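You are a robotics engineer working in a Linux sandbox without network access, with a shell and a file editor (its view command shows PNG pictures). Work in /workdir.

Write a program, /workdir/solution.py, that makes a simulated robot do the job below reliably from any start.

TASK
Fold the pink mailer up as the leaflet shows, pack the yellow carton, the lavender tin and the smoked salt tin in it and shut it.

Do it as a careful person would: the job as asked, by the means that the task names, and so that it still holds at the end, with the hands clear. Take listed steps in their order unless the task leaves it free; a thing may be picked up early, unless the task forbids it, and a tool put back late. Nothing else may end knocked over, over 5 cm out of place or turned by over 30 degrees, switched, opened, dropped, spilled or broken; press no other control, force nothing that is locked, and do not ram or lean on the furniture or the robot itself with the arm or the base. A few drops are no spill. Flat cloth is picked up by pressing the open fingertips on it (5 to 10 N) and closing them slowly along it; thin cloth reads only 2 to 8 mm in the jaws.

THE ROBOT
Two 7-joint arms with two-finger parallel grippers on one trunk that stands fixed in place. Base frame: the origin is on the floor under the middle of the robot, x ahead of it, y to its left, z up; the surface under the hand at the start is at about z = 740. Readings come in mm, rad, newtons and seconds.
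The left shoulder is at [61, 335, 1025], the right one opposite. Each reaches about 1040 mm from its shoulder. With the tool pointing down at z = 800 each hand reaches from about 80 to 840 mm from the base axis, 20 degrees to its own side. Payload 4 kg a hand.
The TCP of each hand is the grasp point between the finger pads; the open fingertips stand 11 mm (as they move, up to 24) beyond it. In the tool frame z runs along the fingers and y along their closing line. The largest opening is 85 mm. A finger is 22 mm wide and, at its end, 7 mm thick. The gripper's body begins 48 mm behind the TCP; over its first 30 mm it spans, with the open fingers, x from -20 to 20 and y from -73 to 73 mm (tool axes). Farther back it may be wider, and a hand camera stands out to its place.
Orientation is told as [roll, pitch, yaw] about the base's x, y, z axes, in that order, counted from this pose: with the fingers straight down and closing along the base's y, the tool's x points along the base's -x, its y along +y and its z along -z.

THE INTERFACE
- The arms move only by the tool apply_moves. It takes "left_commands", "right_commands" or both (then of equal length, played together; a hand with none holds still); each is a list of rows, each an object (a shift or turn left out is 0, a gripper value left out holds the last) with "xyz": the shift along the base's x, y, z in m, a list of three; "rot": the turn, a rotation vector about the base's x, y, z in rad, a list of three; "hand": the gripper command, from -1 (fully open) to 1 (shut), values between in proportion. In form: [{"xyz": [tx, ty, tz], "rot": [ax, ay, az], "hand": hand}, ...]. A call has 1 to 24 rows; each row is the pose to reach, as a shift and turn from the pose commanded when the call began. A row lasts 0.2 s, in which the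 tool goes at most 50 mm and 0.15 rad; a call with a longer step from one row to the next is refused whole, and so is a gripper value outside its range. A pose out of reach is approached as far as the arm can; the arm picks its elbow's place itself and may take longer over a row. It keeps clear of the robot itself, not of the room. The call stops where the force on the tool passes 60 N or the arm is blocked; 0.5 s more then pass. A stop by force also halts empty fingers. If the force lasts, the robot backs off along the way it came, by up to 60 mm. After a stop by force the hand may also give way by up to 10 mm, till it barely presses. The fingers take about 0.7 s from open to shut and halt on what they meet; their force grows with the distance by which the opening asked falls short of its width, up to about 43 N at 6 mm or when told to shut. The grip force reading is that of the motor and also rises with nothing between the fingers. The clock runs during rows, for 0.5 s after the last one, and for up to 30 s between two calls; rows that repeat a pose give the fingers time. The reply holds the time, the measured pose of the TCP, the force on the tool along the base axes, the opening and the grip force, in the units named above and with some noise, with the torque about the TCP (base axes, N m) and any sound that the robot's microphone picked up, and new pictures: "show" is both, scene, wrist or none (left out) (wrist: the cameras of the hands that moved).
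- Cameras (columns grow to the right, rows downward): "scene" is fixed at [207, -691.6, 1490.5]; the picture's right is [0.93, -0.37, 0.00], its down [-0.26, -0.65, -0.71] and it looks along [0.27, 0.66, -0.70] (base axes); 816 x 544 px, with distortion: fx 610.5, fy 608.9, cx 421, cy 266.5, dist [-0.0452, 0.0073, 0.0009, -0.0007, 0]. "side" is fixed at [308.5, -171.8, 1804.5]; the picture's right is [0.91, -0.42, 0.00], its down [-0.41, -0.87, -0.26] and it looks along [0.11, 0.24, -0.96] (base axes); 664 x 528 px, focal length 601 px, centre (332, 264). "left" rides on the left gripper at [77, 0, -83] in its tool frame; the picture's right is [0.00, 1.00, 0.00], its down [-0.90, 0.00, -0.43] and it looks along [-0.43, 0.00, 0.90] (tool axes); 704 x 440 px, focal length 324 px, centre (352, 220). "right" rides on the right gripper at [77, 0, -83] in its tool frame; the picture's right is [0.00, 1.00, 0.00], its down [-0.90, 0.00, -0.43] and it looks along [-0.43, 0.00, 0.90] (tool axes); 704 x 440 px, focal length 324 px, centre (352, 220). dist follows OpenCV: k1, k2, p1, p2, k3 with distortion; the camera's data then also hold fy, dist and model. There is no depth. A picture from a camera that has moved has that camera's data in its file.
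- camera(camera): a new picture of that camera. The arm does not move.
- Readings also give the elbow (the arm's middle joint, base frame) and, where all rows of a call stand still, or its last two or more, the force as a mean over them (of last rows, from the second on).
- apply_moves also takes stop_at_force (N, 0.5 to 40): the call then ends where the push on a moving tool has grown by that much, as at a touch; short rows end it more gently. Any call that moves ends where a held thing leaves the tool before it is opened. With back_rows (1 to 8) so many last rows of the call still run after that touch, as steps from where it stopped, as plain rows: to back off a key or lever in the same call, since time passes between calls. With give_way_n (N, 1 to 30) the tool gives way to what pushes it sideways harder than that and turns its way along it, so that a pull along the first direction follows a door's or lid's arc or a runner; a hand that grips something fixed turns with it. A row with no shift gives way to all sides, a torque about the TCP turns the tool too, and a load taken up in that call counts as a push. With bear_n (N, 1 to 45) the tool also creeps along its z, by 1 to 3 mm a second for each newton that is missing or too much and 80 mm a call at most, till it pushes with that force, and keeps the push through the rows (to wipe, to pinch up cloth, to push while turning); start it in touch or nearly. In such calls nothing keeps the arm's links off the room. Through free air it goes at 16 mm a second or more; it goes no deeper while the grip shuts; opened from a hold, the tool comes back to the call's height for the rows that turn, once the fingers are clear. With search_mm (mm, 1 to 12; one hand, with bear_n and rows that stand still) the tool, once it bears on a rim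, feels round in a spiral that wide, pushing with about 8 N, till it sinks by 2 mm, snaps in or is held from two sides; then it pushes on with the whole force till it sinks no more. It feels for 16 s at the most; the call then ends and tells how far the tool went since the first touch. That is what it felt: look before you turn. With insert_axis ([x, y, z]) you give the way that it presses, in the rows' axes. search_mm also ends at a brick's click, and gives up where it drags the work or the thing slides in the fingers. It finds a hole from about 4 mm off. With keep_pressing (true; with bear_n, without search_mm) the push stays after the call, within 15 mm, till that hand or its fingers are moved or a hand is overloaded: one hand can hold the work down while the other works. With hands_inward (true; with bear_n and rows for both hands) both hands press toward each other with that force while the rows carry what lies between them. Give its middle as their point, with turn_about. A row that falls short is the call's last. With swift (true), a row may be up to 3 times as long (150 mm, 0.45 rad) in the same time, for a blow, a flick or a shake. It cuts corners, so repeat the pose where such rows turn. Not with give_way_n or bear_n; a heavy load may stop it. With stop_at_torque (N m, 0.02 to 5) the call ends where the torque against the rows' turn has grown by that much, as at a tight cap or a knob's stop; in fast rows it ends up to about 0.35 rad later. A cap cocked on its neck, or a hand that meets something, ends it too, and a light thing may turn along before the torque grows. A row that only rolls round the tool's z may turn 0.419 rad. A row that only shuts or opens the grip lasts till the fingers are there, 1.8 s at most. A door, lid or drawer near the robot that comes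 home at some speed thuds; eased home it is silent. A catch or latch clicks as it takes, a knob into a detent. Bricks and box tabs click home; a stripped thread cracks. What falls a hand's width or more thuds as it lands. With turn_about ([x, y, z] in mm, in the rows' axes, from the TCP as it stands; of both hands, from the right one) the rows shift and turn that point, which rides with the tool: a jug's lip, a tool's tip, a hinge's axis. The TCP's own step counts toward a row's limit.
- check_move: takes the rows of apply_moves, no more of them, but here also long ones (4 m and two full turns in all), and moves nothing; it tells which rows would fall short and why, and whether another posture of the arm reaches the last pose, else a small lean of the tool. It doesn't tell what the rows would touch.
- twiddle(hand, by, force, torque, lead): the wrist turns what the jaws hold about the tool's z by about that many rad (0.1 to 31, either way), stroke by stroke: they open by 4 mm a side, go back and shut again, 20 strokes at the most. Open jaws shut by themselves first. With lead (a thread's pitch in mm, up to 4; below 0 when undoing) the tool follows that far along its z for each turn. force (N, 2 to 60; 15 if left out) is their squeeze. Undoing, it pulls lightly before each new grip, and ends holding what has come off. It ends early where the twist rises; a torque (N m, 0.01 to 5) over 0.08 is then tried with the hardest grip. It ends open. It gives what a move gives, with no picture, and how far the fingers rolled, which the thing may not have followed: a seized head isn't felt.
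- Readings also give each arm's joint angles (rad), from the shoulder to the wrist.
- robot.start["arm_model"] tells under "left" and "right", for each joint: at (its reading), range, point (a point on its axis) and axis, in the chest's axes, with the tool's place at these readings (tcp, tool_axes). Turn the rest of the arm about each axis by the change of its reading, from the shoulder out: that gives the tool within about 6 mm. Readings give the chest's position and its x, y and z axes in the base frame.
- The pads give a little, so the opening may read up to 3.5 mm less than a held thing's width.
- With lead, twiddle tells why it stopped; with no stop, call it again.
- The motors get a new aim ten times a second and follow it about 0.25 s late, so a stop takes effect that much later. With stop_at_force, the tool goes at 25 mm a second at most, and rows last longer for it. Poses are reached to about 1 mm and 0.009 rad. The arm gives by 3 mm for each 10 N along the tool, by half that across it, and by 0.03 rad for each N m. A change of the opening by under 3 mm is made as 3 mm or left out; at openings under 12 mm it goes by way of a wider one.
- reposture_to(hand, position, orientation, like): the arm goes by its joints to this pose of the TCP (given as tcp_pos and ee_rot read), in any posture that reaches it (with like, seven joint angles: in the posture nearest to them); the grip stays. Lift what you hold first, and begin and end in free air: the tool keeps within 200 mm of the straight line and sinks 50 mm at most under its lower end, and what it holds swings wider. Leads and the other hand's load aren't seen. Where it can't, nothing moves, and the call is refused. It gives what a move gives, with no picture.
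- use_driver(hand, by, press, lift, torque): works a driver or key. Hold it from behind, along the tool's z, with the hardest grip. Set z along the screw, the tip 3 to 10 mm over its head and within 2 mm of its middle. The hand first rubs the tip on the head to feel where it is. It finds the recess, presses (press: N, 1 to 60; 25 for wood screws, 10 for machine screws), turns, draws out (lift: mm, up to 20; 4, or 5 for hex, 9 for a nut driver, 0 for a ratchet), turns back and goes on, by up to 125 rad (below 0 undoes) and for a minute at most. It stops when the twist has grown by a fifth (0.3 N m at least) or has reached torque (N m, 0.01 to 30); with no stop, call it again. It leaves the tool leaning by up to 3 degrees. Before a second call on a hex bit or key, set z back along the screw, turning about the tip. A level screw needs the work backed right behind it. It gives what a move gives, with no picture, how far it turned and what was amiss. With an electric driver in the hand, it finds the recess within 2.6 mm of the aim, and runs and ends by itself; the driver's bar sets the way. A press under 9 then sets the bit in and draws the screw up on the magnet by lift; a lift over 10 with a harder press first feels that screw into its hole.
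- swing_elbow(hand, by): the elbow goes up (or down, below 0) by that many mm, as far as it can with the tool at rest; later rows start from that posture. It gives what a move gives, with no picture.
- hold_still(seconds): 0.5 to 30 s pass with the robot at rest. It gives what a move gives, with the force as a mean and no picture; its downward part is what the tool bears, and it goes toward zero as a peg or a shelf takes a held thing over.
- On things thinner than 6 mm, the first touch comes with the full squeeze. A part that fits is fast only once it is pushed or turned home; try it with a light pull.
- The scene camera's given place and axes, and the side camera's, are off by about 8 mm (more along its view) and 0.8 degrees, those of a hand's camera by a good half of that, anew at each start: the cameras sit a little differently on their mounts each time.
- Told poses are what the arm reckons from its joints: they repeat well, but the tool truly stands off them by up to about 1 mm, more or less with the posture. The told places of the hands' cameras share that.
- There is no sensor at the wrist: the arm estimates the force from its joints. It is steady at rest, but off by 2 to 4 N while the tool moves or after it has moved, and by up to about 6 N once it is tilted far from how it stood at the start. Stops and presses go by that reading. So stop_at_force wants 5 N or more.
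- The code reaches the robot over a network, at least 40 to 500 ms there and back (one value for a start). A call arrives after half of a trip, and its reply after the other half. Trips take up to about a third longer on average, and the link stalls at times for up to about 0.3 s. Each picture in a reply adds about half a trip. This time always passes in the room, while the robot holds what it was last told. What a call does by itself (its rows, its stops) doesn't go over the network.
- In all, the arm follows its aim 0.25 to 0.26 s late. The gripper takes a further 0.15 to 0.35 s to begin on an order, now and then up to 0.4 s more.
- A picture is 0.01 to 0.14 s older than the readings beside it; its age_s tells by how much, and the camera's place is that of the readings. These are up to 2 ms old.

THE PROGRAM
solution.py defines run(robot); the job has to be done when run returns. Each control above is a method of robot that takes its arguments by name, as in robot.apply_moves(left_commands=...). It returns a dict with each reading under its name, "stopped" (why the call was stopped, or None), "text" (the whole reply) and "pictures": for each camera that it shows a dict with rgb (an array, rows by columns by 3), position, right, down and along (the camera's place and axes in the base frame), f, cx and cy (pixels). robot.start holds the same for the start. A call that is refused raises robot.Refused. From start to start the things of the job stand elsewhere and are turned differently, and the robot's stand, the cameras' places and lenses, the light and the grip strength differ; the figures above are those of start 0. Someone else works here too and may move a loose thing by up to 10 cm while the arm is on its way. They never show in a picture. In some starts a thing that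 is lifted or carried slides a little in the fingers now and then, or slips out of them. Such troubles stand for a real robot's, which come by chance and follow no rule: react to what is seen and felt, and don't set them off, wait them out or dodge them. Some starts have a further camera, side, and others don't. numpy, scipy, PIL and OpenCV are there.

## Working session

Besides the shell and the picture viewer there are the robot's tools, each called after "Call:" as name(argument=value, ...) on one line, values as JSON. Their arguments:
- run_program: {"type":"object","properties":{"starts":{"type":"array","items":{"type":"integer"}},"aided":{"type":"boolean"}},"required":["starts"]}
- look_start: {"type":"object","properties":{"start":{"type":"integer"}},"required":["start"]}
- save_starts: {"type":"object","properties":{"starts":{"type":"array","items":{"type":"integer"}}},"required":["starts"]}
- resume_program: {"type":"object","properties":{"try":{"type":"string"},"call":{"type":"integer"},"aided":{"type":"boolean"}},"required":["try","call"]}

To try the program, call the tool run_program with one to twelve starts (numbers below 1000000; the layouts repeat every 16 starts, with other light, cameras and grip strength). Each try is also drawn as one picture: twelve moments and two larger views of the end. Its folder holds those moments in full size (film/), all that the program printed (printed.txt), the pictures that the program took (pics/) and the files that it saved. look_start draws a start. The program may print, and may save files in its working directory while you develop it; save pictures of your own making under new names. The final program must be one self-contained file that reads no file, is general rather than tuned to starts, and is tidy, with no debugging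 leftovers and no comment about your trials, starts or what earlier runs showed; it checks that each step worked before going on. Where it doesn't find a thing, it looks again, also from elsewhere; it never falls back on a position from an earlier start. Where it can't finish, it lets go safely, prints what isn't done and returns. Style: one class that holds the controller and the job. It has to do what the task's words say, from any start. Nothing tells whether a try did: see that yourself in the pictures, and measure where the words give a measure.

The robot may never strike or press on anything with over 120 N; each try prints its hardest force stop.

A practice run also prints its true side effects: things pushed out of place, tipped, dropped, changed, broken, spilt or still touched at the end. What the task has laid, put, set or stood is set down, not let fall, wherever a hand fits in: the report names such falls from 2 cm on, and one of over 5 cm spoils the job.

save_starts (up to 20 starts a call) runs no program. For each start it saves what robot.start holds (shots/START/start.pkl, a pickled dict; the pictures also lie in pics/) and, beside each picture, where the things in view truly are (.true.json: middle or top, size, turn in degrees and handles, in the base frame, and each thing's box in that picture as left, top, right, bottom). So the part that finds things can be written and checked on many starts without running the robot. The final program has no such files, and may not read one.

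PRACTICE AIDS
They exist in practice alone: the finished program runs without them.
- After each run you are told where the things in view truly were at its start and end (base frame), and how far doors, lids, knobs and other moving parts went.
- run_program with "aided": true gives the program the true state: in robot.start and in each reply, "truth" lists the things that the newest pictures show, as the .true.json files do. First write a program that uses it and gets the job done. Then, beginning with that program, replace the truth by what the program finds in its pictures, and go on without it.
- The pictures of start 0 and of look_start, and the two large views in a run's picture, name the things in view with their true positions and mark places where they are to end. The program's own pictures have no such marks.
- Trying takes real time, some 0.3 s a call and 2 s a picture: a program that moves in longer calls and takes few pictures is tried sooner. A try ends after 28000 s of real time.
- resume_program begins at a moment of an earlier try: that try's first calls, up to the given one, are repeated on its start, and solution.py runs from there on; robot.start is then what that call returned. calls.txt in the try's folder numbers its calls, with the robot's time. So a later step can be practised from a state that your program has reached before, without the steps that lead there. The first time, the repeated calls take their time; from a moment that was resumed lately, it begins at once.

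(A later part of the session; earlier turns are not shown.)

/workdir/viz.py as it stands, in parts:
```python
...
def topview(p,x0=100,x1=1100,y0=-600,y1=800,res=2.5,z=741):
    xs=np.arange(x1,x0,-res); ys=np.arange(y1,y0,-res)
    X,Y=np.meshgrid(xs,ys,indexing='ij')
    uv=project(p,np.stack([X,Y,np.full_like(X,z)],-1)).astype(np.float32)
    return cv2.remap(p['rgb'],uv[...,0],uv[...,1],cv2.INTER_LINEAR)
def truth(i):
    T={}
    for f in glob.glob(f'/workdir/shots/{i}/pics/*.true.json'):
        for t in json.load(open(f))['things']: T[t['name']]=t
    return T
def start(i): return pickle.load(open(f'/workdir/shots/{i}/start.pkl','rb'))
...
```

Call:
run_program(starts=[15], aided=true)

```text
start 15: the program ran to its end; ended at 25 s after 13 calls; force stops 0; side effects: none; picture: runs/012_start15/film.png
truly, at the start (base frame, mm): pink mailer middle [440.0, 183.0, 741.0], turned -78.0 degrees; yellow carton middle [488.0, -304.0, 755.0], turned 7.0 degrees; pink mailer inside top [444.0, 184.0, 743.0], turned -78.0 degrees; lavender tin middle [468.0, -146.0, 756.0], turned 7.0 degrees; smoked salt tin middle [478.0, -225.0, 756.0], turned 7.0 degrees; pink mailer right back ear middle [544.0, 94.0, 741.0], turned to 0.0 degrees (shut 90.0, open 0.0); pink mailer back wall middle [523.0, 201.0, 741.0], turned to -0.0 degrees (shut 90.0, open 0.0); pink mailer right outer wall middle [465.0, 67.0, 741.0], turned to -0.0 degrees (shut 90.0, open 0.0); pink mailer right lid wing middle [625.0, 121.0, 741.0], turned to 0.0 degrees (shut 90.0, open 0.0); orange prep tray middle [478.0, -227.0, 745.0], turned 7.0 degrees; pink mailer lid middle [604.0, 218.0, 741.0], turned to -0.0 degrees (shut 90.0, open 0.0); pink mailer right wall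 top middle [472.0, 34.0, 741.0], turned to 0.0 degrees (shut 90.0, open 0.0); pink mailer right inner wall middle [479.0, 1.0, 741.0], turned to 0.0 degrees (shut 90.0, open 0.0); pink mailer right front ear middle [381.0, 60.0, 741.0], turned to -0.0 degrees (shut 90.0, open 0.0); pink mailer left back ear middle [499.0, 307.0, 741.0], turned to 0.0 degrees (shut 90.0, open 0.0); pink mailer front wall middle [358.0, 166.0, 741.0], turned to 0.0 degrees (shut 90.0, open 0.0)
truly, at the end (base frame, mm): pink mailer middle [443.0, 184.0, 742.0], turned -78.0 degrees; yellow carton middle [488.0, -304.0, 755.0], turned 7.0 degrees; pink mailer inside top [447.0, 185.0, 743.0], turned -78.0 degrees; lavender tin middle [468.0, -146.0, 756.0], turned 7.0 degrees; smoked salt tin middle [478.0, -225.0, 756.0], turned 7.0 degrees; pink mailer left outer wall middle [417.0, 300.0, 742.0], turned to 0.4 degrees (shut 90.0, open 0.0); pink mailer front wall middle [361.0, 165.0, 742.0], turned to 0.1 degrees (shut 90.0, open 0.0); pink mailer back wall middle [525.0, 202.0, 742.0], turned to 0.0 degrees (shut 90.0, open 0.0); pink mailer left front ear middle [338.0, 272.0, 742.0], turned to 0.0 degrees (shut 90.0, open 0.0); pink mailer left back ear middle [500.0, 308.0, 742.0], turned to 0.0 degrees (shut 90.0, open 0.0); pink mailer left wall top middle [410.0, 333.0, 742.0], turned to -0.0 degrees (shut 90.0, open 0.0); pink mailer right inner wall middle [483.0, 2.0, 742.0], turned to -0.0 degrees (shut 90.0, open 0.0); pink mailer right wall top middle [476.0, 34.0, 742.0], turned to -0.0 degrees (shut 90.0, open 0.0); pink mailer left inner wall middle [403.0, 365.0, 742.0], turned to -0.0 degrees (shut 90.0, open 0.0); pink mailer right outer wall middle [468.0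, 67.0, 742.0], turned to 0.0 degrees (shut 90.0, open 0.0); pink mailer right front ear middle [385.0, 60.0, 742.0], turned to 0.0 degrees (shut 90.0, open 0.0)
truly, parts that move: pink mailer right back ear turns from 90 (shut) to 0 (open) degrees: 0 at the start, 0 to 0 on the way, 0 at the end; pink mailer back wall turns from 90 (shut) to 0 (open) degrees: -0 at the start, -0 to 0.1 on the way, 0 at the end; pink mailer right outer wall turns from 90 (shut) to 0 (open) degrees: -0 at the start, -0 to -0 on the way, 0 at the end; pink mailer right lid wing turns from 90 (shut) to 0 (open) degrees: 0 at the start, 0 to 0 on the way, 0 at the end; pink mailer lid turns from 90 (shut) to 0 (open) degrees: -0 at the start, -0 to -0 on the way, -0 at the end; pink mailer right wall top turns from 90 (shut) to 0 (open) degrees: 0 at the start, 0 to 0 on the way, -0 at the end; pink mailer right inner wall turns from 90 (shut) to 0 (open) degrees: 0 at the start, 0 to 0 on the way, -0 at the end; pink mailer right front ear turns from 90 (shut) to 0 (open) degrees: -0 at the start, -0 to -0 on the way, 0 at the end
[2] down t=5 L [-12.    4.5   4.2] [-5.2 -6.1 34.2] 0.0 R [  30.7 -133.5    0.6] [-0.4 -0.  -0.8] 0.0 
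[3] in t=7 L [-11.9   5.9   4.3] [-4.6 -3.4 33.4] 0.0 R [  30.7 -124.8   -0.1] [  2.8 -12.4   1. ] 0.0 
[4] arc 8 t=8 L [-11.8   6.2   4.2] [-4.5 -2.9 33.5] 0.0 R [  30.9 -124.1    5.8] [ 1.3 -9.5 -2.6] 0.0 
      [442.0, 184.0, 741.0] -78.0 0 bw=0 fw=5 lbe=0 lfe=0 liw=-0 low=0 lwt=-0 lid=-0 rbe=0 rfe=0 row=0
[5] arc 14 t=10 L [-11.7   6.5   4.2] [-4.3 -2.8 34.4] 0.0 R [  31.  -123.1   10.7] [ 1.9 -9.8 -1.3] 0.0 
      [443.0, 183.0, 741.0] -78.0 0 bw=0 fw=10 lbe=0 lfe=0 liw=-0 low=0 lwt=-0 lid=-0 rbe=0 rfe=0 row=0
[6] arc 20 t=11 L [-11.7   7.    4. ] [-3.9 -2.2 33.7] 0.0 R [  31.1 -112.8   19.2] [ 0.7 -0.1 -0.3] 0.0 
      [443.0, 183.0, 741.0] -78.0 0 bw=0 fw=0 lbe=0 lfe=0 liw=-0 low=0 lwt=-0 lid=-0 rbe=0 rfe=0 row=0
[7] arc 27 t=12 L [-11.7   7.    4. ] [-4.1 -2.5 34.5] 0.0 R [  30.  -112.2   24.6] [ 0.4 -1.  -1.6] 0.0 
      [443.0, 183.0, 741.0] -78.0 0 bw=0 fw=0 lbe=0 lfe=0 liw=-0 low=0 lwt=-0 lid=-0 rbe=0 rfe=0 row=0
[8] arc 35 t=14 L [-11.7   7.    4. ] [-4.1 -2.4 34.4] 0.0 R [  30.2 -108.8   31.1] [-0.9 -1.7 -1.6] 0.0 
      [443.0, 183.0, 741.0] -78.0 0 bw=0 fw=0 lbe=0 lfe=0 liw=-0 low=0 lwt=-0 lid=-0 rbe=0 rfe=0 row=0
[9] free t=15 L [-11.7   7.    4. ] [-3.9 -2.3 34.2] 0.0 R [  30.5 -126.5   43.4] [-0.9 -0.5 -1.2] 0.0 
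      [443.0, 183.0, 741.0] -78.0 0 bw=0 fw=0 lbe=0 lfe=0 liw=-0 low=0 lwt=-0 lid=-0 rbe=0 rfe=0 row=0
[11] p1 t=20 L [-40.    0.5 130.5] [ 0.4 -0.4 -0.1] 0.0 R [130.5 -10.2 190.1] [ 0.8 -1.2 -1.1] 85.1 
      [443.0, 184.0, 742.0] -78.0 0 bw=0 fw=0 lbe=0 lfe=0 liw=-0 low=0 lwt=-0 rfe=0 riw=-0 row=0 rwt=-0
[12] p2 t=23 L [-39.4   0.7 130.2] [0.3 0.  0.1] 0.0 R [200.5  -9.4 190.2] [-0.7 -1.4 -2.1] 85.1 
      [443.0, 184.0, 742.0] -78.0 0 bw=0 fw=0 lbe=0 lfe=0 liw=-0 low=0 lwt=-0 rfe=0 riw=-0 row=0 rwt=-0
[13] p3 t=25 L [-40.5   0.5 130.1] [0.5 0.1 0.3] 47.2 R [200.3  -9.6 190.2] [-0.7 -1.4 -2. ] 85.1 
      [443.0, 184.0, 742.0] -78.0 0 bw=0 fw=0 lbe=0 lfe=0 liw=-0 low=0 lwt=-0 rfe=0 riw=-0 row=0 rwt=-0
```

```bash
cd /workdir && cat lib.py && cat e.py && ls runs && cat viz.py
```

```text
import numpy as np, cv2, pickle
from scipy.spatial.transform import Rotation as Rot
np.set_printoptions(precision=1, suppress=True, linewidth=200)
R0 = np.diag([-1.0, 1.0, -1.0])
def unit(v):
    v = np.asarray(v, float); return v / np.linalg.norm(v)
def rz(deg): return Rot.from_euler('z', deg, degrees=True).as_matrix()
def rx(deg): return Rot.from_euler('x', deg, degrees=True).as_matrix()
def ry(deg): return Rot.from_euler('y', deg, degrees=True).as_matrix()
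def frame(z, xh):
    z = unit(z); x = unit(np.asarray(xh, float) - z * np.dot(xh, z))
    return np.column_stack([x, np.cross(z, x), z])
def tiplen(opening):
    return 10.6 - 44.0 + np.sqrt(57.5**2 - (37.0 - (85.4 - opening) / 2) ** 2)
def gcmd(opening): return float(np.clip(1 - 2 * opening / 85.0, -1, 1))
class Bot:
    def __init__(s, robot):
        s.robot = robot; s.r = robot.start; s.cmd = {}; s.T = {}; s.n = 0
        s.open = {h: (0.0 if s.r[h + '_opening'] < 4 else min(85.0, s.r[h + '_opening'])) for h in ('left', 'right')}
        s.take(s.r)
        for h in ('left', 'right'): s.sync(h)
    def take(s, r):
        s.r = r
        tr = r.get('truth')
        if tr:
            if isinstance(tr, dict): tr = tr.get('things', tr)
            s.seen = set()
            for t in tr: s.T[t['name']] = t; s.seen.add(t['name'])
    def meas(s, h):
        return np.array(s.r[h + '_tcp_pos'], float), Rot.from_euler('xyz', s.r[h + '_ee_rot']).as_matrix() @ R0
    def sync(s, h): s.cmd[h] = s.meas(h)
    def mailer(s):
        m = s.T['pink mailer']; s.Mo = np.array([m['centre'][0], m['centre'][1], 740.0]); s.MR = rz(m['yaw'])
    def W(s, tip, R, opening=0.0):
        """waypoint from a fingertip place and tool axes in the mailer frame"""
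        Rw = s.MR @ R
        return (s.Mo + s.MR @ np.asarray(tip, float) - Rw[:, 2] * tiplen(opening), Rw, opening)
    def tip(s, h):
        p, R = s.meas(h); return s.MR.T @ (p + R[:, 2] * tiplen(s.r[h + '_opening']) - s.Mo)
    def force(s, h): return s.MR.T @ np.array(s.r[h + '_contact_force'])
    def angles(s):
        return ' '.join('%s=%.0f' % (''.join(w[0] for w in n.split()[2:]) if n != 'pink mailer lid' else 'lid', t['now']) for n, t in sorted(s.T.items()) if 'now' in t and n in s.seen and 'mailer' in n)
    def log(s, tag):
        m = s.T['pink mailer']
        print('[%d] %s t=%.0f' % (s.n, tag, s.r['clock']), 'L', s.tip('left'), s.force('left'), '%.1f' % s.r['left_opening'], 'R', s.tip('right'), s.force('right'), '%.1f' % s.r['right_opening'], s.r['stopped'] or '')
        if s.r.get('pictures'): print('     ', m['centre'], m['yaw'], m['tilt'], s.angles())
    def go(s, left=None, right=None, step=45.0, turn=0.14, show=None, hold=0, **opt):
        ways = {h: (w if isinstance(w, list) else [w]) for h, w in (('left', left), ('right', right)) if w is not None}
        n = max(len(w) for w in ways.values())
        rows = {h: [] for h in ways}; cur = {h: s.cmd[h] + (s.open[h],) for h in ways}
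        for k in range(n):
            m = 1; nxt = {}
            for h, w in ways.items():
                nxt[h] = w[min(k, len(w) - 1)]
                m = max(m, int(np.ceil(np.linalg.norm(nxt[h][0] - cur[h][0]) / step)), int(np.ceil(Rot.from_matrix(nxt[h][1] @ cur[h][1].T).magnitude() / turn)))
            for h in ways:
                rv = Rot.from_matrix(nxt[h][1] @ cur[h][1].T).as_rotvec()
                for j in range(1, m + 1):
                    f = j / m
                    rows[h].append((cur[h][0] + f * (nxt[h][0] - cur[h][0]), Rot.from_rotvec(rv * f).as_matrix() @ cur[h][1], cur[h][2] + f * (nxt[h][2] - cur[h][2])))
                cur[h] = nxt[h]
        for h in ways: rows[h] += [rows[h][-1]] * hold
        total = len(next(iter(rows.values())))
        for a in range(0, total, 24):
            args = dict(opt)
            for h in ways:
                p0, Rc = s.cmd[h]
                args[h + '_commands'] = [dict(xyz=((p - p0) / 1000).tolist(), rot=Rot.from_matrix(R @ Rc.T).as_rotvec().tolist(), hand=gcmd(o)) for p, R, o in rows[h][a:a + 24]]
            if show and a + 24 >= total: args['show'] = show
            s.take(s.robot.apply_moves(**args)); s.n += 1
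            for h in ways:
                e = rows[h][a:a + 24][-1]; s.cmd[h] = e[:2]; s.open[h] = e[2]
            extra = [l for l in s.r['text'].split('\n') if not l.startswith(('clock', 'left_', 'right_', 'chest', 'left joints', 'right joints', 'stops so far'))]
            if extra and any(x.strip() for x in extra): print('   >>', ' | '.join(x for x in extra if x.strip())[:300])
            if s.r['stopped']:
                for h in ways: s.sync(h)
                break
        return s.r
    def cam(s, c):
        r = s.robot.camera(camera=c); s.n += 1
        s.take({**s.r, **r}); return r['pictures'][c]

def corner(R, d, opening=0.0):
    """offset from the tips' middle to the tip corner that reaches farthest along d"""
    d = np.asarray(d, float)
    sx = R[:, 0] @ d; sy = R[:, 1] @ d
    return R[:, 0] * 11.0 * (np.sign(sx) if abs(sx) > 1e-3 else 0) + R[:, 1] * (opening / 2 + 4.0) * (np.sign(sy) if abs(sy) > 1e-3 else 0)
def lean(toward, deg, cam):
    """tool axes with the wrist leaning by deg toward a level direction, the camera toward cam"""
    t = unit([toward[0], toward[1], 0]); a = np.radians(deg)
    return frame(-(t * np.sin(a) + np.array([0, 0, np.cos(a)])), [cam[0], cam[1], 0])
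def ang(b, name):
    t = b.T.get('pink mailer ' + name)
    return ('%.1f' % t['now']) if t and 'pink mailer ' + name in b.seen else '?'
def run(robot):
    b = Bot(robot); b.mailer()
    RL = lean([-1, 0.3], 30, [0, -1]); RR = lean([1, 0], 0, [0, -1])
    cl = corner(RL, [0, 0, -1]); cr = RR[:, 0] * -11
    X = 30
    b.go(left=b.W([-15, 15, 40] - cl, RL), right=b.W([X, -122, 60] - cr, RR), hold=1)
    b.sync('left'); b.sync('right')
    b.go(left=b.W([-15, 15, -13] - cl, RL), right=b.W([X, -122, 0] - cr, RR), step=15, hold=1); b.log('down')
    def arc(a, r): return b.W(np.array([X, -54 - r * np.cos(np.radians(a)), 0 + r * np.sin(np.radians(a))]) - cr, RR)
    b.go(right=arc(0, 53), step=3, hold=1); b.log('in')
    for a in (8, 14, 20, 27, 35):
        b.go(right=arc(a, 53), step=3, show='wrist'); b.log('arc %d' % a)
    b.go(right=arc(35, 75), show='wrist'); b.log('free')
    # gripper portraits
    Rv = lean([1, 0], 0, [0, -1]); Rs = lean([1, 0], 0, [-1, 0])
    b.go(left=b.W([-15, 15, 60], RL), right=b.W([150, -80, 160], RR))
    Rc = frame([-1, 0, -0.5], [0, 0, 1]); Rc = frame([-0.8, 0, -0.6], [0, -1, 0])
    b.go(left=b.W([-40, 0, 130], Rv), right=b.W([130, -10, 190], frame([-0.95, -0.1, -0.25], [0, -1, 0]), 85), hold=1, show='wrist'); b.log('p1')
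    b.go(left=b.W([-40, 0, 130], rz(60) @ rz(30) @ Rv), right=b.W([200, -10, 190], frame([-0.95, -0.1, -0.25], [0, -1, 0]), 85), hold=1, show='wrist'); b.log('p2')
    b.go(left=b.W([-40, 0, 130], rz(60) @ rz(30) @ Rv, 47), right=b.W([200, -10, 190], frame([-0.95, -0.1, -0.25], [0, -1, 0]), 85), hold=3, show='wrist'); b.log('p3')
    pickle.dump({k: v for k, v in b.r.items()}, open('last.pkl', 'wb'))
002_start15
003_start15
004_start15
005_start15
006_start15
007_start15
008_start15
009_start15
010_start15
011_start15
011_start3
012_start15
import json,glob,pickle,numpy as np,cv2
def project(p,P):
    d=np.asarray(P,float)-np.asarray(p['position'])
    z=d@np.asarray(p['along']); x=d@np.asarray(p['right'])/z; y=d@np.asarray(p['down'])/z
    if 'dist' in p:
        k1,k2,p1,p2,k3=p['dist']; r2=x*x+y*y; s=1+k1*r2+k2*r2*r2+k3*r2**3
        x,y=x*s+2*p1*x*y+p2*(r2+2*x*x), y*s+p1*(r2+2*y*y)+2*p2*x*y
    u=p['cx']+p['f']*x; v=p['cy']+p.get('fy',p['f'])*y
    u=np.where(z>1,u,-1e4)
    return np.stack([u,v],-1)
def topview(p,x0=100,x1=1100,y0=-600,y1=800,res=2.5,z=741):
    xs=np.arange(x1,x0,-res); ys=np.arange(y1,y0,-res)
    X,Y=np.meshgrid(xs,ys,indexing='ij')
    uv=project(p,np.stack([X,Y,np.full_like(X,z)],-1)).astype(np.float32)
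    return cv2.remap(p['rgb'],uv[...,0],uv[...,1],cv2.INTER_LINEAR)
def truth(i):
    T={}
    for f in glob.glob(f'/workdir/shots/{i}/pics/*.true.json'):
        for t in json.load(open(f))['things']: T[t['name']]=t
    return T
def start(i): return pickle.load(open(f'/workdir/shots/{i}/start.pkl','rb'))
def loadpic(path):
    p=json.load(open(path+'.json')); p['rgb']=cv2.imread(path+'.png')[...,::-1].copy(); return p
def mview(p,Mo,yaw,x0=-230,x1=230,y0=-130,y1=290,res=0.3,z=743):
    xs=np.arange(x0,x1,res); ys=np.arange(y1,y0,-res)
    X,Y=np.meshgrid(xs,ys); a=np.radians(yaw)
    P=np.stack([Mo[0]+np.cos(a)*X-np.sin(a)*Y,Mo[1]+np.sin(a)*X+np.cos(a)*Y,np.full_like(X,z)],-1)
    uv=project(p,P).astype(np.float32)
    im=cv2.remap(p['rgb'],uv[...,0],uv[...,1],cv2.INTER_CUBIC)
    return im
def grid(im,x0,y1,res,step=20):
    im=im.copy(); H,W=im.shape[:2]
    for x in range(-400,400,step):
        u=int(round((x-x0)/res))
        if 0<=u<W:
            cv2.putText(im,str(x),(u+2,12),0,.4,(255,255,0))
            for y in range(-400,400,step):
                v=int(round((y1-y)/res))
                if 0<=v<H: cv2.drawMarker(im,(u,v),(0,0,255),cv2.MARKER_CROSS,5)
    for y in range(-400,400,step):
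        v=int(round((y1-y)/res))
        if 0<=v<H: cv2.putText(im,str(y),(2,v-2),0,.4,(255,255,0))
    return im
```

View /workdir/start0/pics/000_scene.png

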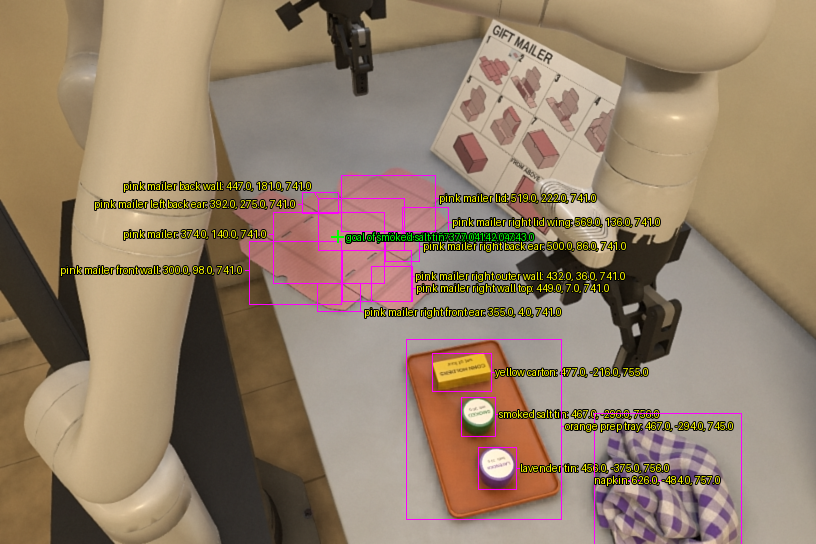

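```bash
cd /workdir && ls runs/012_start15/pics | tail -20 && python3 -c "
import cv2,glob,numpy as np
fs=sorted(glob.glob('runs/012_start15/pics/*_right.png'))[-3:]
print(fs)
cv2.imwrite('v/p.png',np.vstack([cv2.imread(f) for f in fs]))
"; cat runs/012_start15/printed.txt | cut -c1-250
```

```text
007_right.json
007_right.png
008_right.json
008_right.png
010_right.json
010_right.png
011_right.json
011_right.png
013_left.json
013_left.png
013_right.json
013_right.png
015_left.json
015_left.png
015_right.json
015_right.png
016_left.json
016_left.png
016_right.json
016_right.png
['runs/012_start15/pics/013_right.png', 'runs/012_start15/pics/015_right.png', 'runs/012_start15/pics/016_right.png']
[2] down t=5 L [-12.    4.5   4.2] [-5.2 -6.1 34.2] 0.0 R [  30.7 -133.5    0.6] [-0.4 -0.  -0.8] 0.0 
[3] in t=7 L [-11.9   5.9   4.3] [-4.6 -3.4 33.4] 0.0 R [  30.7 -124.8   -0.1] [  2.8 -12.4   1. ] 0.0 
[4] arc 8 t=8 L [-11.8   6.2   4.2] [-4.5 -2.9 33.5] 0.0 R [  30.9 -124.1    5.8] [ 1.3 -9.5 -2.6] 0.0 
      [442.0, 184.0, 741.0] -78.0 0 bw=0 fw=5 lbe=0 lfe=0 liw=-0 low=0 lwt=-0 lid=-0 rbe=0 rfe=0 row=0
[5] arc 14 t=10 L [-11.7   6.5   4.2] [-4.3 -2.8 34.4] 0.0 R [  31.  -123.1   10.7] [ 1.9 -9.8 -1.3] 0.0 
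      [443.0, 183.0, 741.0] -78.0 0 bw=0 fw=10 lbe=0 lfe=0 liw=-0 low=0 lwt=-0 lid=-0 rbe=0 rfe=0 row=0
[6] arc 20 t=11 L [-11.7   7.    4. ] [-3.9 -2.2 33.7] 0.0 R [  31.1 -112.8   19.2] [ 0.7 -0.1 -0.3] 0.0 
      [443.0, 183.0, 741.0] -78.0 0 bw=0 fw=0 lbe=0 lfe=0 liw=-0 low=0 lwt=-0 lid=-0 rbe=0 rfe=0 row=0
[7] arc 27 t=12 L [-11.7   7.    4. ] [-4.1 -2.5 34.5] 0.0 R [  30.  -112.2   24.6] [ 0.4 -1.  -1.6] 0.0 
      [443.0, 183.0, 741.0] -78.0 0 bw=0 fw=0 lbe=0 lfe=0 liw=-0 low=0 lwt=-0 lid=-0 rbe=0 rfe=0 row=0
[8] arc 35 t=14 L [-11.7   7.    4. ] [-4.1 -2.4 34.4] 0.0 R [  30.2 -108.8   31.1] [-0.9 -1.7 -1.6] 0.0 
      [443.0, 183.0, 741.0] -78.0 0 bw=0 fw=0 lbe=0 lfe=0 liw=-0 low=0 lwt=-0 lid=-0 rbe=0 rfe=0 row=0
[9] free t=15 L [-11.7   7.    4. ] [-3.9 -2.3 34.2] 0.0 R [  30.5 -126.5   43.4] [-0.9 -0.5 -1.2] 0.0 
      [443.0, 183.0, 741.0] -78.0 0 bw=0 fw=0 lbe=0 lfe=0 liw=-0 low=0 lwt=-0 lid=-0 rbe=0 rfe=0 row=0
[11] p1 t=20 L [-40.    0.5 130.5] [ 0.4 -0.4 -0.1] 0.0 R [130.5 -10.2 190.1] [ 0.8 -1.2 -1.1] 85.1 
      [443.0, 184.0, 742.0] -78.0 0 bw=0 fw=0 lbe=0 lfe=0 liw=-0 low=0 lwt=-0 rfe=0 riw=-0 row=0 rwt=-0
[12] p2 t=23 L [-39.4   0.7 130.2] [0.3 0.  0.1] 0.0 R [200.5  -9.4 190.2] [-0.7 -1.4 -2.1] 85.1 
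      [443.0, 184.0, 742.0] -78.0 0 bw=0 fw=0 lbe=0 lfe=0 liw=-0 low=0 lwt=-0 rfe=0 riw=-0 row=0 rwt=-0
[13] p3 t=25 L [-40.5   0.5 130.1] [0.5 0.1 0.3] 47.2 R [200.3  -9.6 190.2] [-0.7 -1.4 -2. ] 85.1 
      [443.0, 184.0, 742.0] -78.0 0 bw=0 fw=0 lbe=0 lfe=0 liw=-0 low=0 lwt=-0 rfe=0 riw=-0 row=0 rwt=-0
```

View /workdir/v/p.png

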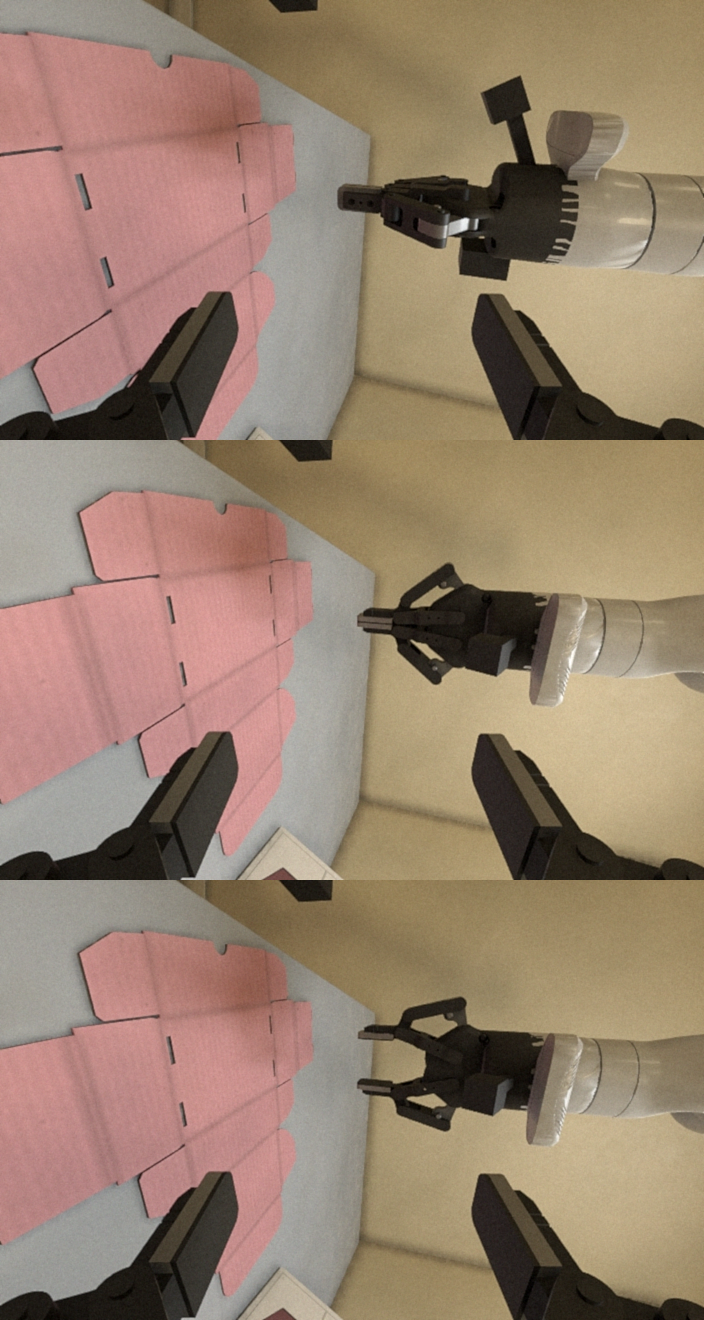

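```bash
cd /workdir && python3 -c "
from viz import *
T=truth(15)
for k in ['pink mailer','pink mailer front wall','pink mailer right inner wall','pink mailer lid','pink mailer inside','mailer leaflet','orange prep tray','yellow carton','lavender tin']:
    print(T.get(k))
print(list(T))
for i in range(16):
    T=truth(i)
    g=lambda k:(T[k]['centre'][:2],T[k].get('yaw')) if k in T else None
    print(i,g('pink mailer'),'leaf',g('mailer leaflet'),'tray',g('orange prep tray'),'nap',g('napkin'))
"; ls runs/012_start15; cat runs/008_start15/calls.txt | head -5
```

```text
{'name': 'pink mailer', 'centre': [440.0, 183.0, 741.0], 'size': [176.0, 108.0, 3.0], 'yaw': -78.0, 'tilt': 0, 'foot_top_z': [740.0, 743.0], 'box': [289, 0, 486, 140]}
{'name': 'pink mailer front wall', 'centre': [358.0, 166.0, 741.0], 'moves': 'turns', 'axis': [-0.21, 0.98, 0.0], 'pivot': [387.0, 172.0, 741.0], 'now': 0.0, 'shut_open': [90.0, 0.0], 'box': [287, 0, 385, 24]}
{'name': 'pink mailer right inner wall', 'centre': [479.0, 1.0, 741.0], 'handles': [[483.0, -21.0, 741.0]], 'moves': 'turns', 'axis': [-0.98, -0.21, 0.0], 'pivot': [472.0, 31.0, 741.0], 'now': 0.0, 'shut_open': [90.0, 0.0], 'box': [166, 46, 258, 159]}
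{'name': 'pink mailer lid', 'centre': [604.0, 218.0, 741.0], 'moves': 'turns', 'axis': [0.21, -0.98, 0.0], 'pivot': [552.0, 207.0, 741.0], 'now': -0.0, 'shut_open': [90.0, 0.0], 'box': [342, 162, 483, 266]}
{'name': 'pink mailer inside', 'top': [444.0, 184.0, 743.0], 'size': [132.0, 81.0], 'yaw': -78.0}
None
{'name': 'orange prep tray', 'centre': [478.0, -227.0, 745.0], 'size': [150.0, 260.0, 11.0], 'yaw': 7.0, 'tilt': 0, 'foot_top_z': [740.0, 751.0], 'box': [0, 5, 137, 184]}
{'name': 'yellow carton', 'centre': [488.0, -304.0, 755.0], 'size': [80.0, 36.0, 22.0], 'yaw': 7.0, 'tilt': 0, 'foot_top_z': [744.0, 766.0]}
{'name': 'lavender tin', 'centre': [468.0, -146.0, 756.0], 'size': [47.0, 47.0, 25.0], 'yaw': 7.0, 'tilt': 0, 'foot_top_z': [744.0, 769.0], 'box': [18, 73, 90, 126]}
['pink mailer', 'yellow carton', 'pink mailer inside', 'lavender tin', 'smoked salt tin', 'pink mailer right back ear', 'pink mailer back wall', 'pink mailer right outer wall', 'pink mailer right lid wing', 'orange prep tray', 'pink mailer lid', 'pink mailer right wall top', 'pink mailer right inner wall', 'pink mailer right front ear', 'pink mailer left back ear', 'pink mailer front wall']
0 ([374.0, 140.0], -60.0) leaf None tray ([467.0, -294.0], 172.0) nap ([626.0, -484.0], None)
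1 ([446.0, 102.0], -86.0) leaf None tray ([673.0, -215.0], 111.0) nap None
2 ([371.0, 316.0], -135.0) leaf ([717.0, 320.0], -80.0) tray ([389.0, -144.0], 20.0) nap None
3 ([416.0, 162.0], -83.0) leaf None tray ([417.0, -205.0], 102.0) nap None
4 ([403.0, 201.0], -20.0) leaf ([755.0, 308.0], -99.0) tray None nap None
5 ([449.0, 220.0], -41.0) leaf ([770.0, 214.0], -106.0) tray ([488.0, -247.0], 8.0) nap None
6 ([464.0, 229.0], -73.0) leaf None tray ([681.0, -28.0], -174.0) nap None
7 ([497.0, 163.0], -91.0) leaf None tray None nap None
8 ([339.0, 149.0], -75.0) leaf ([755.0, 43.0], -87.0) tray None nap ([576.0, -484.0], None)
9 ([312.0, 215.0], -99.0) leaf ([749.0, 141.0], -94.0) tray ([387.0, -232.0], 2.0) nap ([576.0, -434.0], None)
10 ([455.0, 150.0], -110.0) leaf None tray ([491.0, -235.0], -107.0) nap None
11 ([399.0, 277.0], -89.0) leaf ([784.0, 327.0], -78.0) tray None nap None
12 ([383.0, 133.0], -62.0) leaf None tray ([460.0, -325.0], 28.0) nap None
13 ([426.0, 306.0], -57.0) leaf None tray ([593.0, -42.0], -97.0) nap None
14 ([465.0, 306.0], -155.0) leaf None tray ([450.0, -114.0], -18.0) nap None
15 ([440.0, 183.0], -78.0) leaf None tray ([478.0, -227.0], 7.0) nap None
calls.txt
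film
film.png
last.pkl
pics
printed.txt
solution.py
1 2.1 s apply_moves
2 4.0 s apply_moves
3 6.6 s apply_moves
4 7.8 s apply_moves
5 12.4 s apply_moves
```

```bash
cd /workdir && python3 -c "
from viz import *
ims=[]
for i in range(16):
    s=start(i); p=s['pictures'].get('side') or s['pictures']['scene']
    a=topview(p,x0=50,x1=1050,y0=-500,y1=800,res=3.5)
    b=topview(s['pictures']['scene'],x0=50,x1=1050,y0=-500,y1=800,res=3.5)
    m=(a.sum(2)==0); a[m]=b[m]
    a=a.copy(); cv2.putText(a,str(i),(5,20),0,.7,(255,255,0),2); ims.append(a)
cv2.imwrite('v/p.png',np.vstack([np.hstack(ims[k:k+4]) for k in range(0,16,4)])[...,::-1])
"
```

```text
(no output)
```

View /workdir/v/p.png

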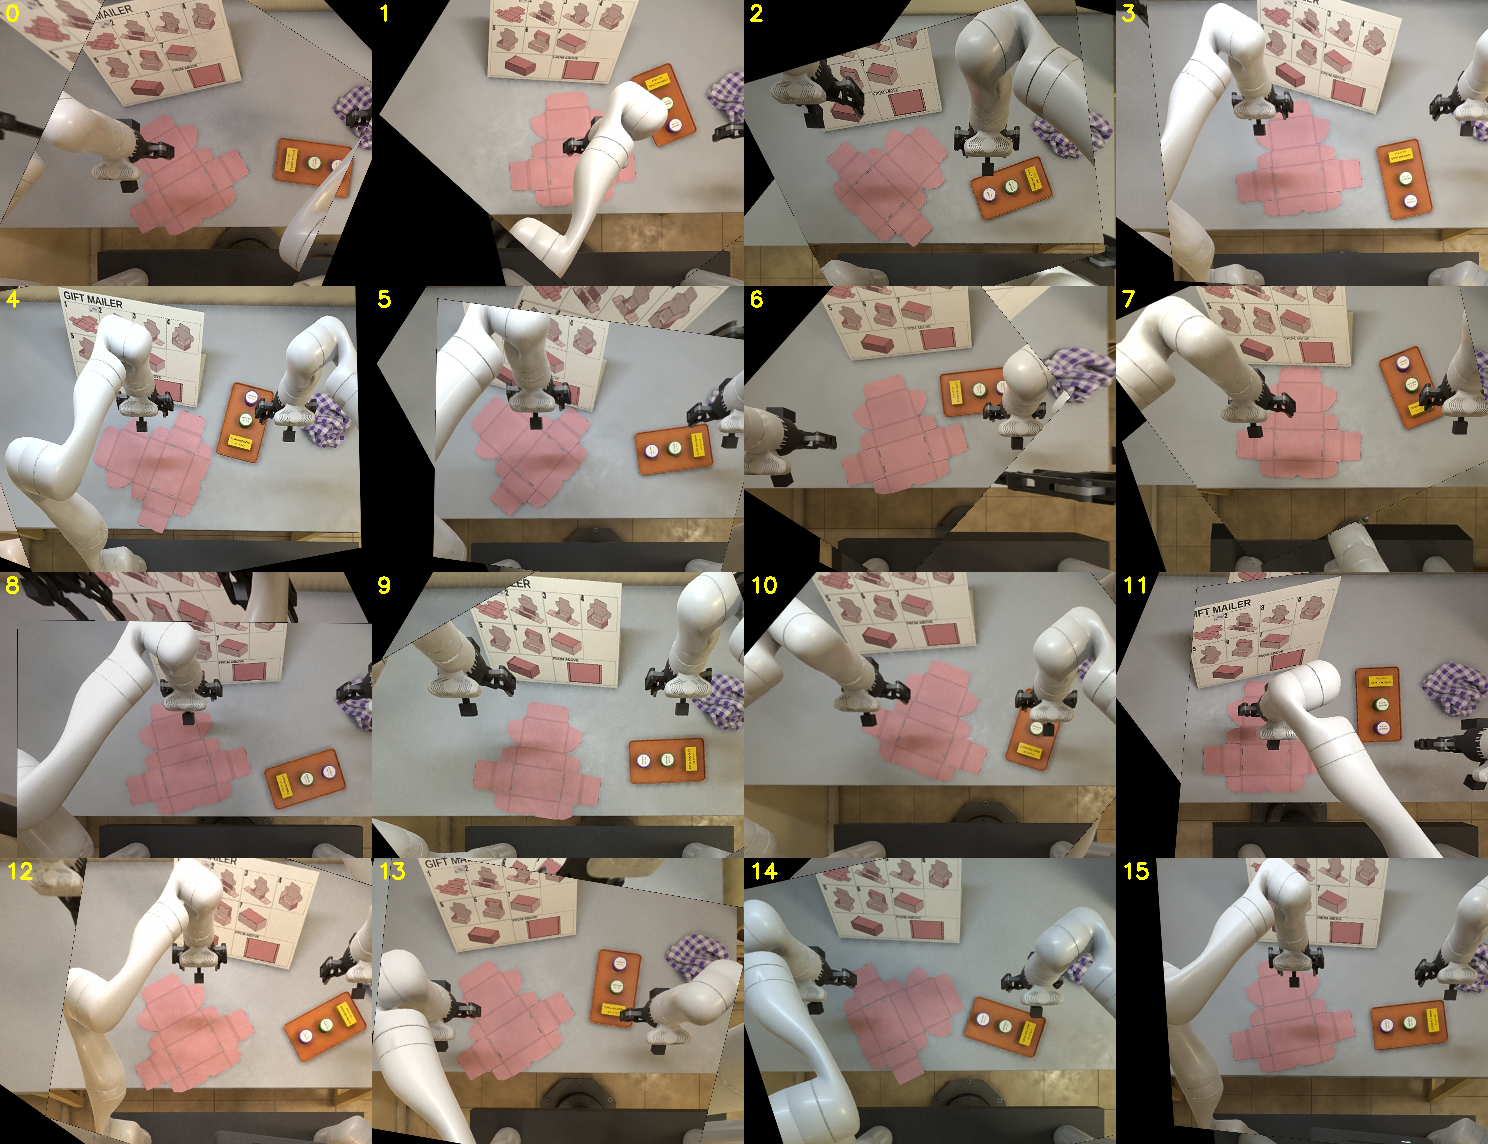

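```bash
cd /workdir && python3 -c "
from viz import *
import numpy as np
np.set_printoptions(precision=2,suppress=True,linewidth=200)
s=start(15)
print(s.keys())
m=s['arm_model']
for h in ('left','right'):
    print(h, m[h].keys() if isinstance(m[h],dict) else type(m[h]))
    for j in m[h]['joints']: print(j)
    print({k:v for k,v in m[h].items() if k!='joints'})
print(s['text'])
for i in range(16):
    s=start(i); print(i,np.array(s['left_joint angles']) if 'left_joint angles' in s else np.array(s['left_joints']),np.array(s.get('right_joint angles',s.get('right_joints'))), s.get('chest position',s.get('chest_position')))
"; python3 -c "
import pickle
r=pickle.load(open('/workdir/runs/012_start15/last.pkl','rb'));print(r['text'])"; grep -h '>>' /workdir/runs/*/printed.txt | cut -c1-320 | sort | uniq -c | sort -rn | head -20
```

```text
dict_keys(['stopped', 'text', 'clock', 'left_tcp_pos', 'left_ee_rot', 'left_contact_force', 'left_torque', 'left_opening', 'left_grip_force', 'left_joint angles', 'left_elbow', 'right_tcp_pos', 'right_ee_rot', 'right_contact_force', 'right_torque', 'right_opening', 'right_grip_force', 'right_joint angles', 'right_elbow', 'chest position', 'chest axes', 'pictures', 'arm_model'])
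left dict_keys(['at', 'range', 'point', 'axis', 'slides', 'tcp', 'tool_axes'])
clock: 25.1
left_tcp_pos: [432.2, 222.7, 891.3]
left_ee_rot: [0.005, 0.0, 1.781]
left_contact_force: [0.2, -0.5, 0.3]
left_mean force: [0.17, -0.27, 0.15]
left_torque: [-0.03, -0.04, 0.06]
left_opening: 47.2
left_grip_force: 0.1
left_joint angles: [0.051, 0.408, -0.302, 1.925, 0.155, 0.834, 0.929]
left_elbow: [225.0, 327.1, 1412.1]
right_tcp_pos: [475.5, -24.8, 933.0]
right_ee_rot: [1.31, 0.019, 0.31]
right_contact_force: [-1.5, 0.4, -2.0]
right_mean force: [-1.55, 0.36, -2.04]
right_torque: [-0.08, 0.18, -0.21]
right_opening: 85.1
right_grip_force: 0.1
right_joint angles: [-0.588, 1.703, -1.665, 1.607, 0.531, 0.942, 2.798]
right_elbow: [400.9, -572.0, 974.9]
left joints allow a turn about the tool's z of: [3.142, -5.411]
right joints allow a turn about the tool's z of: [6.283, -0.698]
chest position: [0.1, -0.0, 1024.9]
chest axes: [[1.0, 0.0, 0.0], [0.0, 1.0, 0.0], [0.0, 0.0, 1.0]]
     10    >> stops so far: 1, the hardest at 60 N
      7    >> left joints allow a turn about the tool's z of: [1.571, -6.283]
      2    >> left joints allow a turn about the tool's z of: [0.873, -6.283]
      1    >> stops so far: 1, the hardest at 60 N | stopped in row 6 (left hand): the force on the tool passed its limit at 60 N (the readings are from after the stop); the commanded pose is now the measured one
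      1    >> stopped in row 1 (left hand): the held thing left the tool; the commanded pose is now the measured one
      1    >> left joints allow a turn about the tool's z of: [1.396, -6.283]
      1    >> left joints allow a turn about the tool's z of: [1.222, -6.109]
      1    >> left joints allow a turn about the tool's z of: [0.873, -6.283] | stopped in row 16 (left hand): the force on the tool changed by as much as was asked; the commanded pose now lies on the row's line, as far along as the tool got
      1    >> left joints allow a turn about the tool's z of: [0.524, -6.109]
      1    >> left hand out of reach, approached as far as the arm can: row 5 (row 5: joint 6 at its end (1 is at the shoulder); short by 8.0 mm and 0.0 rad) | left joints allow a turn about the tool's z of: [0.349, -5.76]Traceback (most recent call last):
  File "<string>", line 10, in <module>
    for j in m[h]['joints']: print(j)
             ~~~~^^^^^^^^^^
KeyError: 'joints'
```

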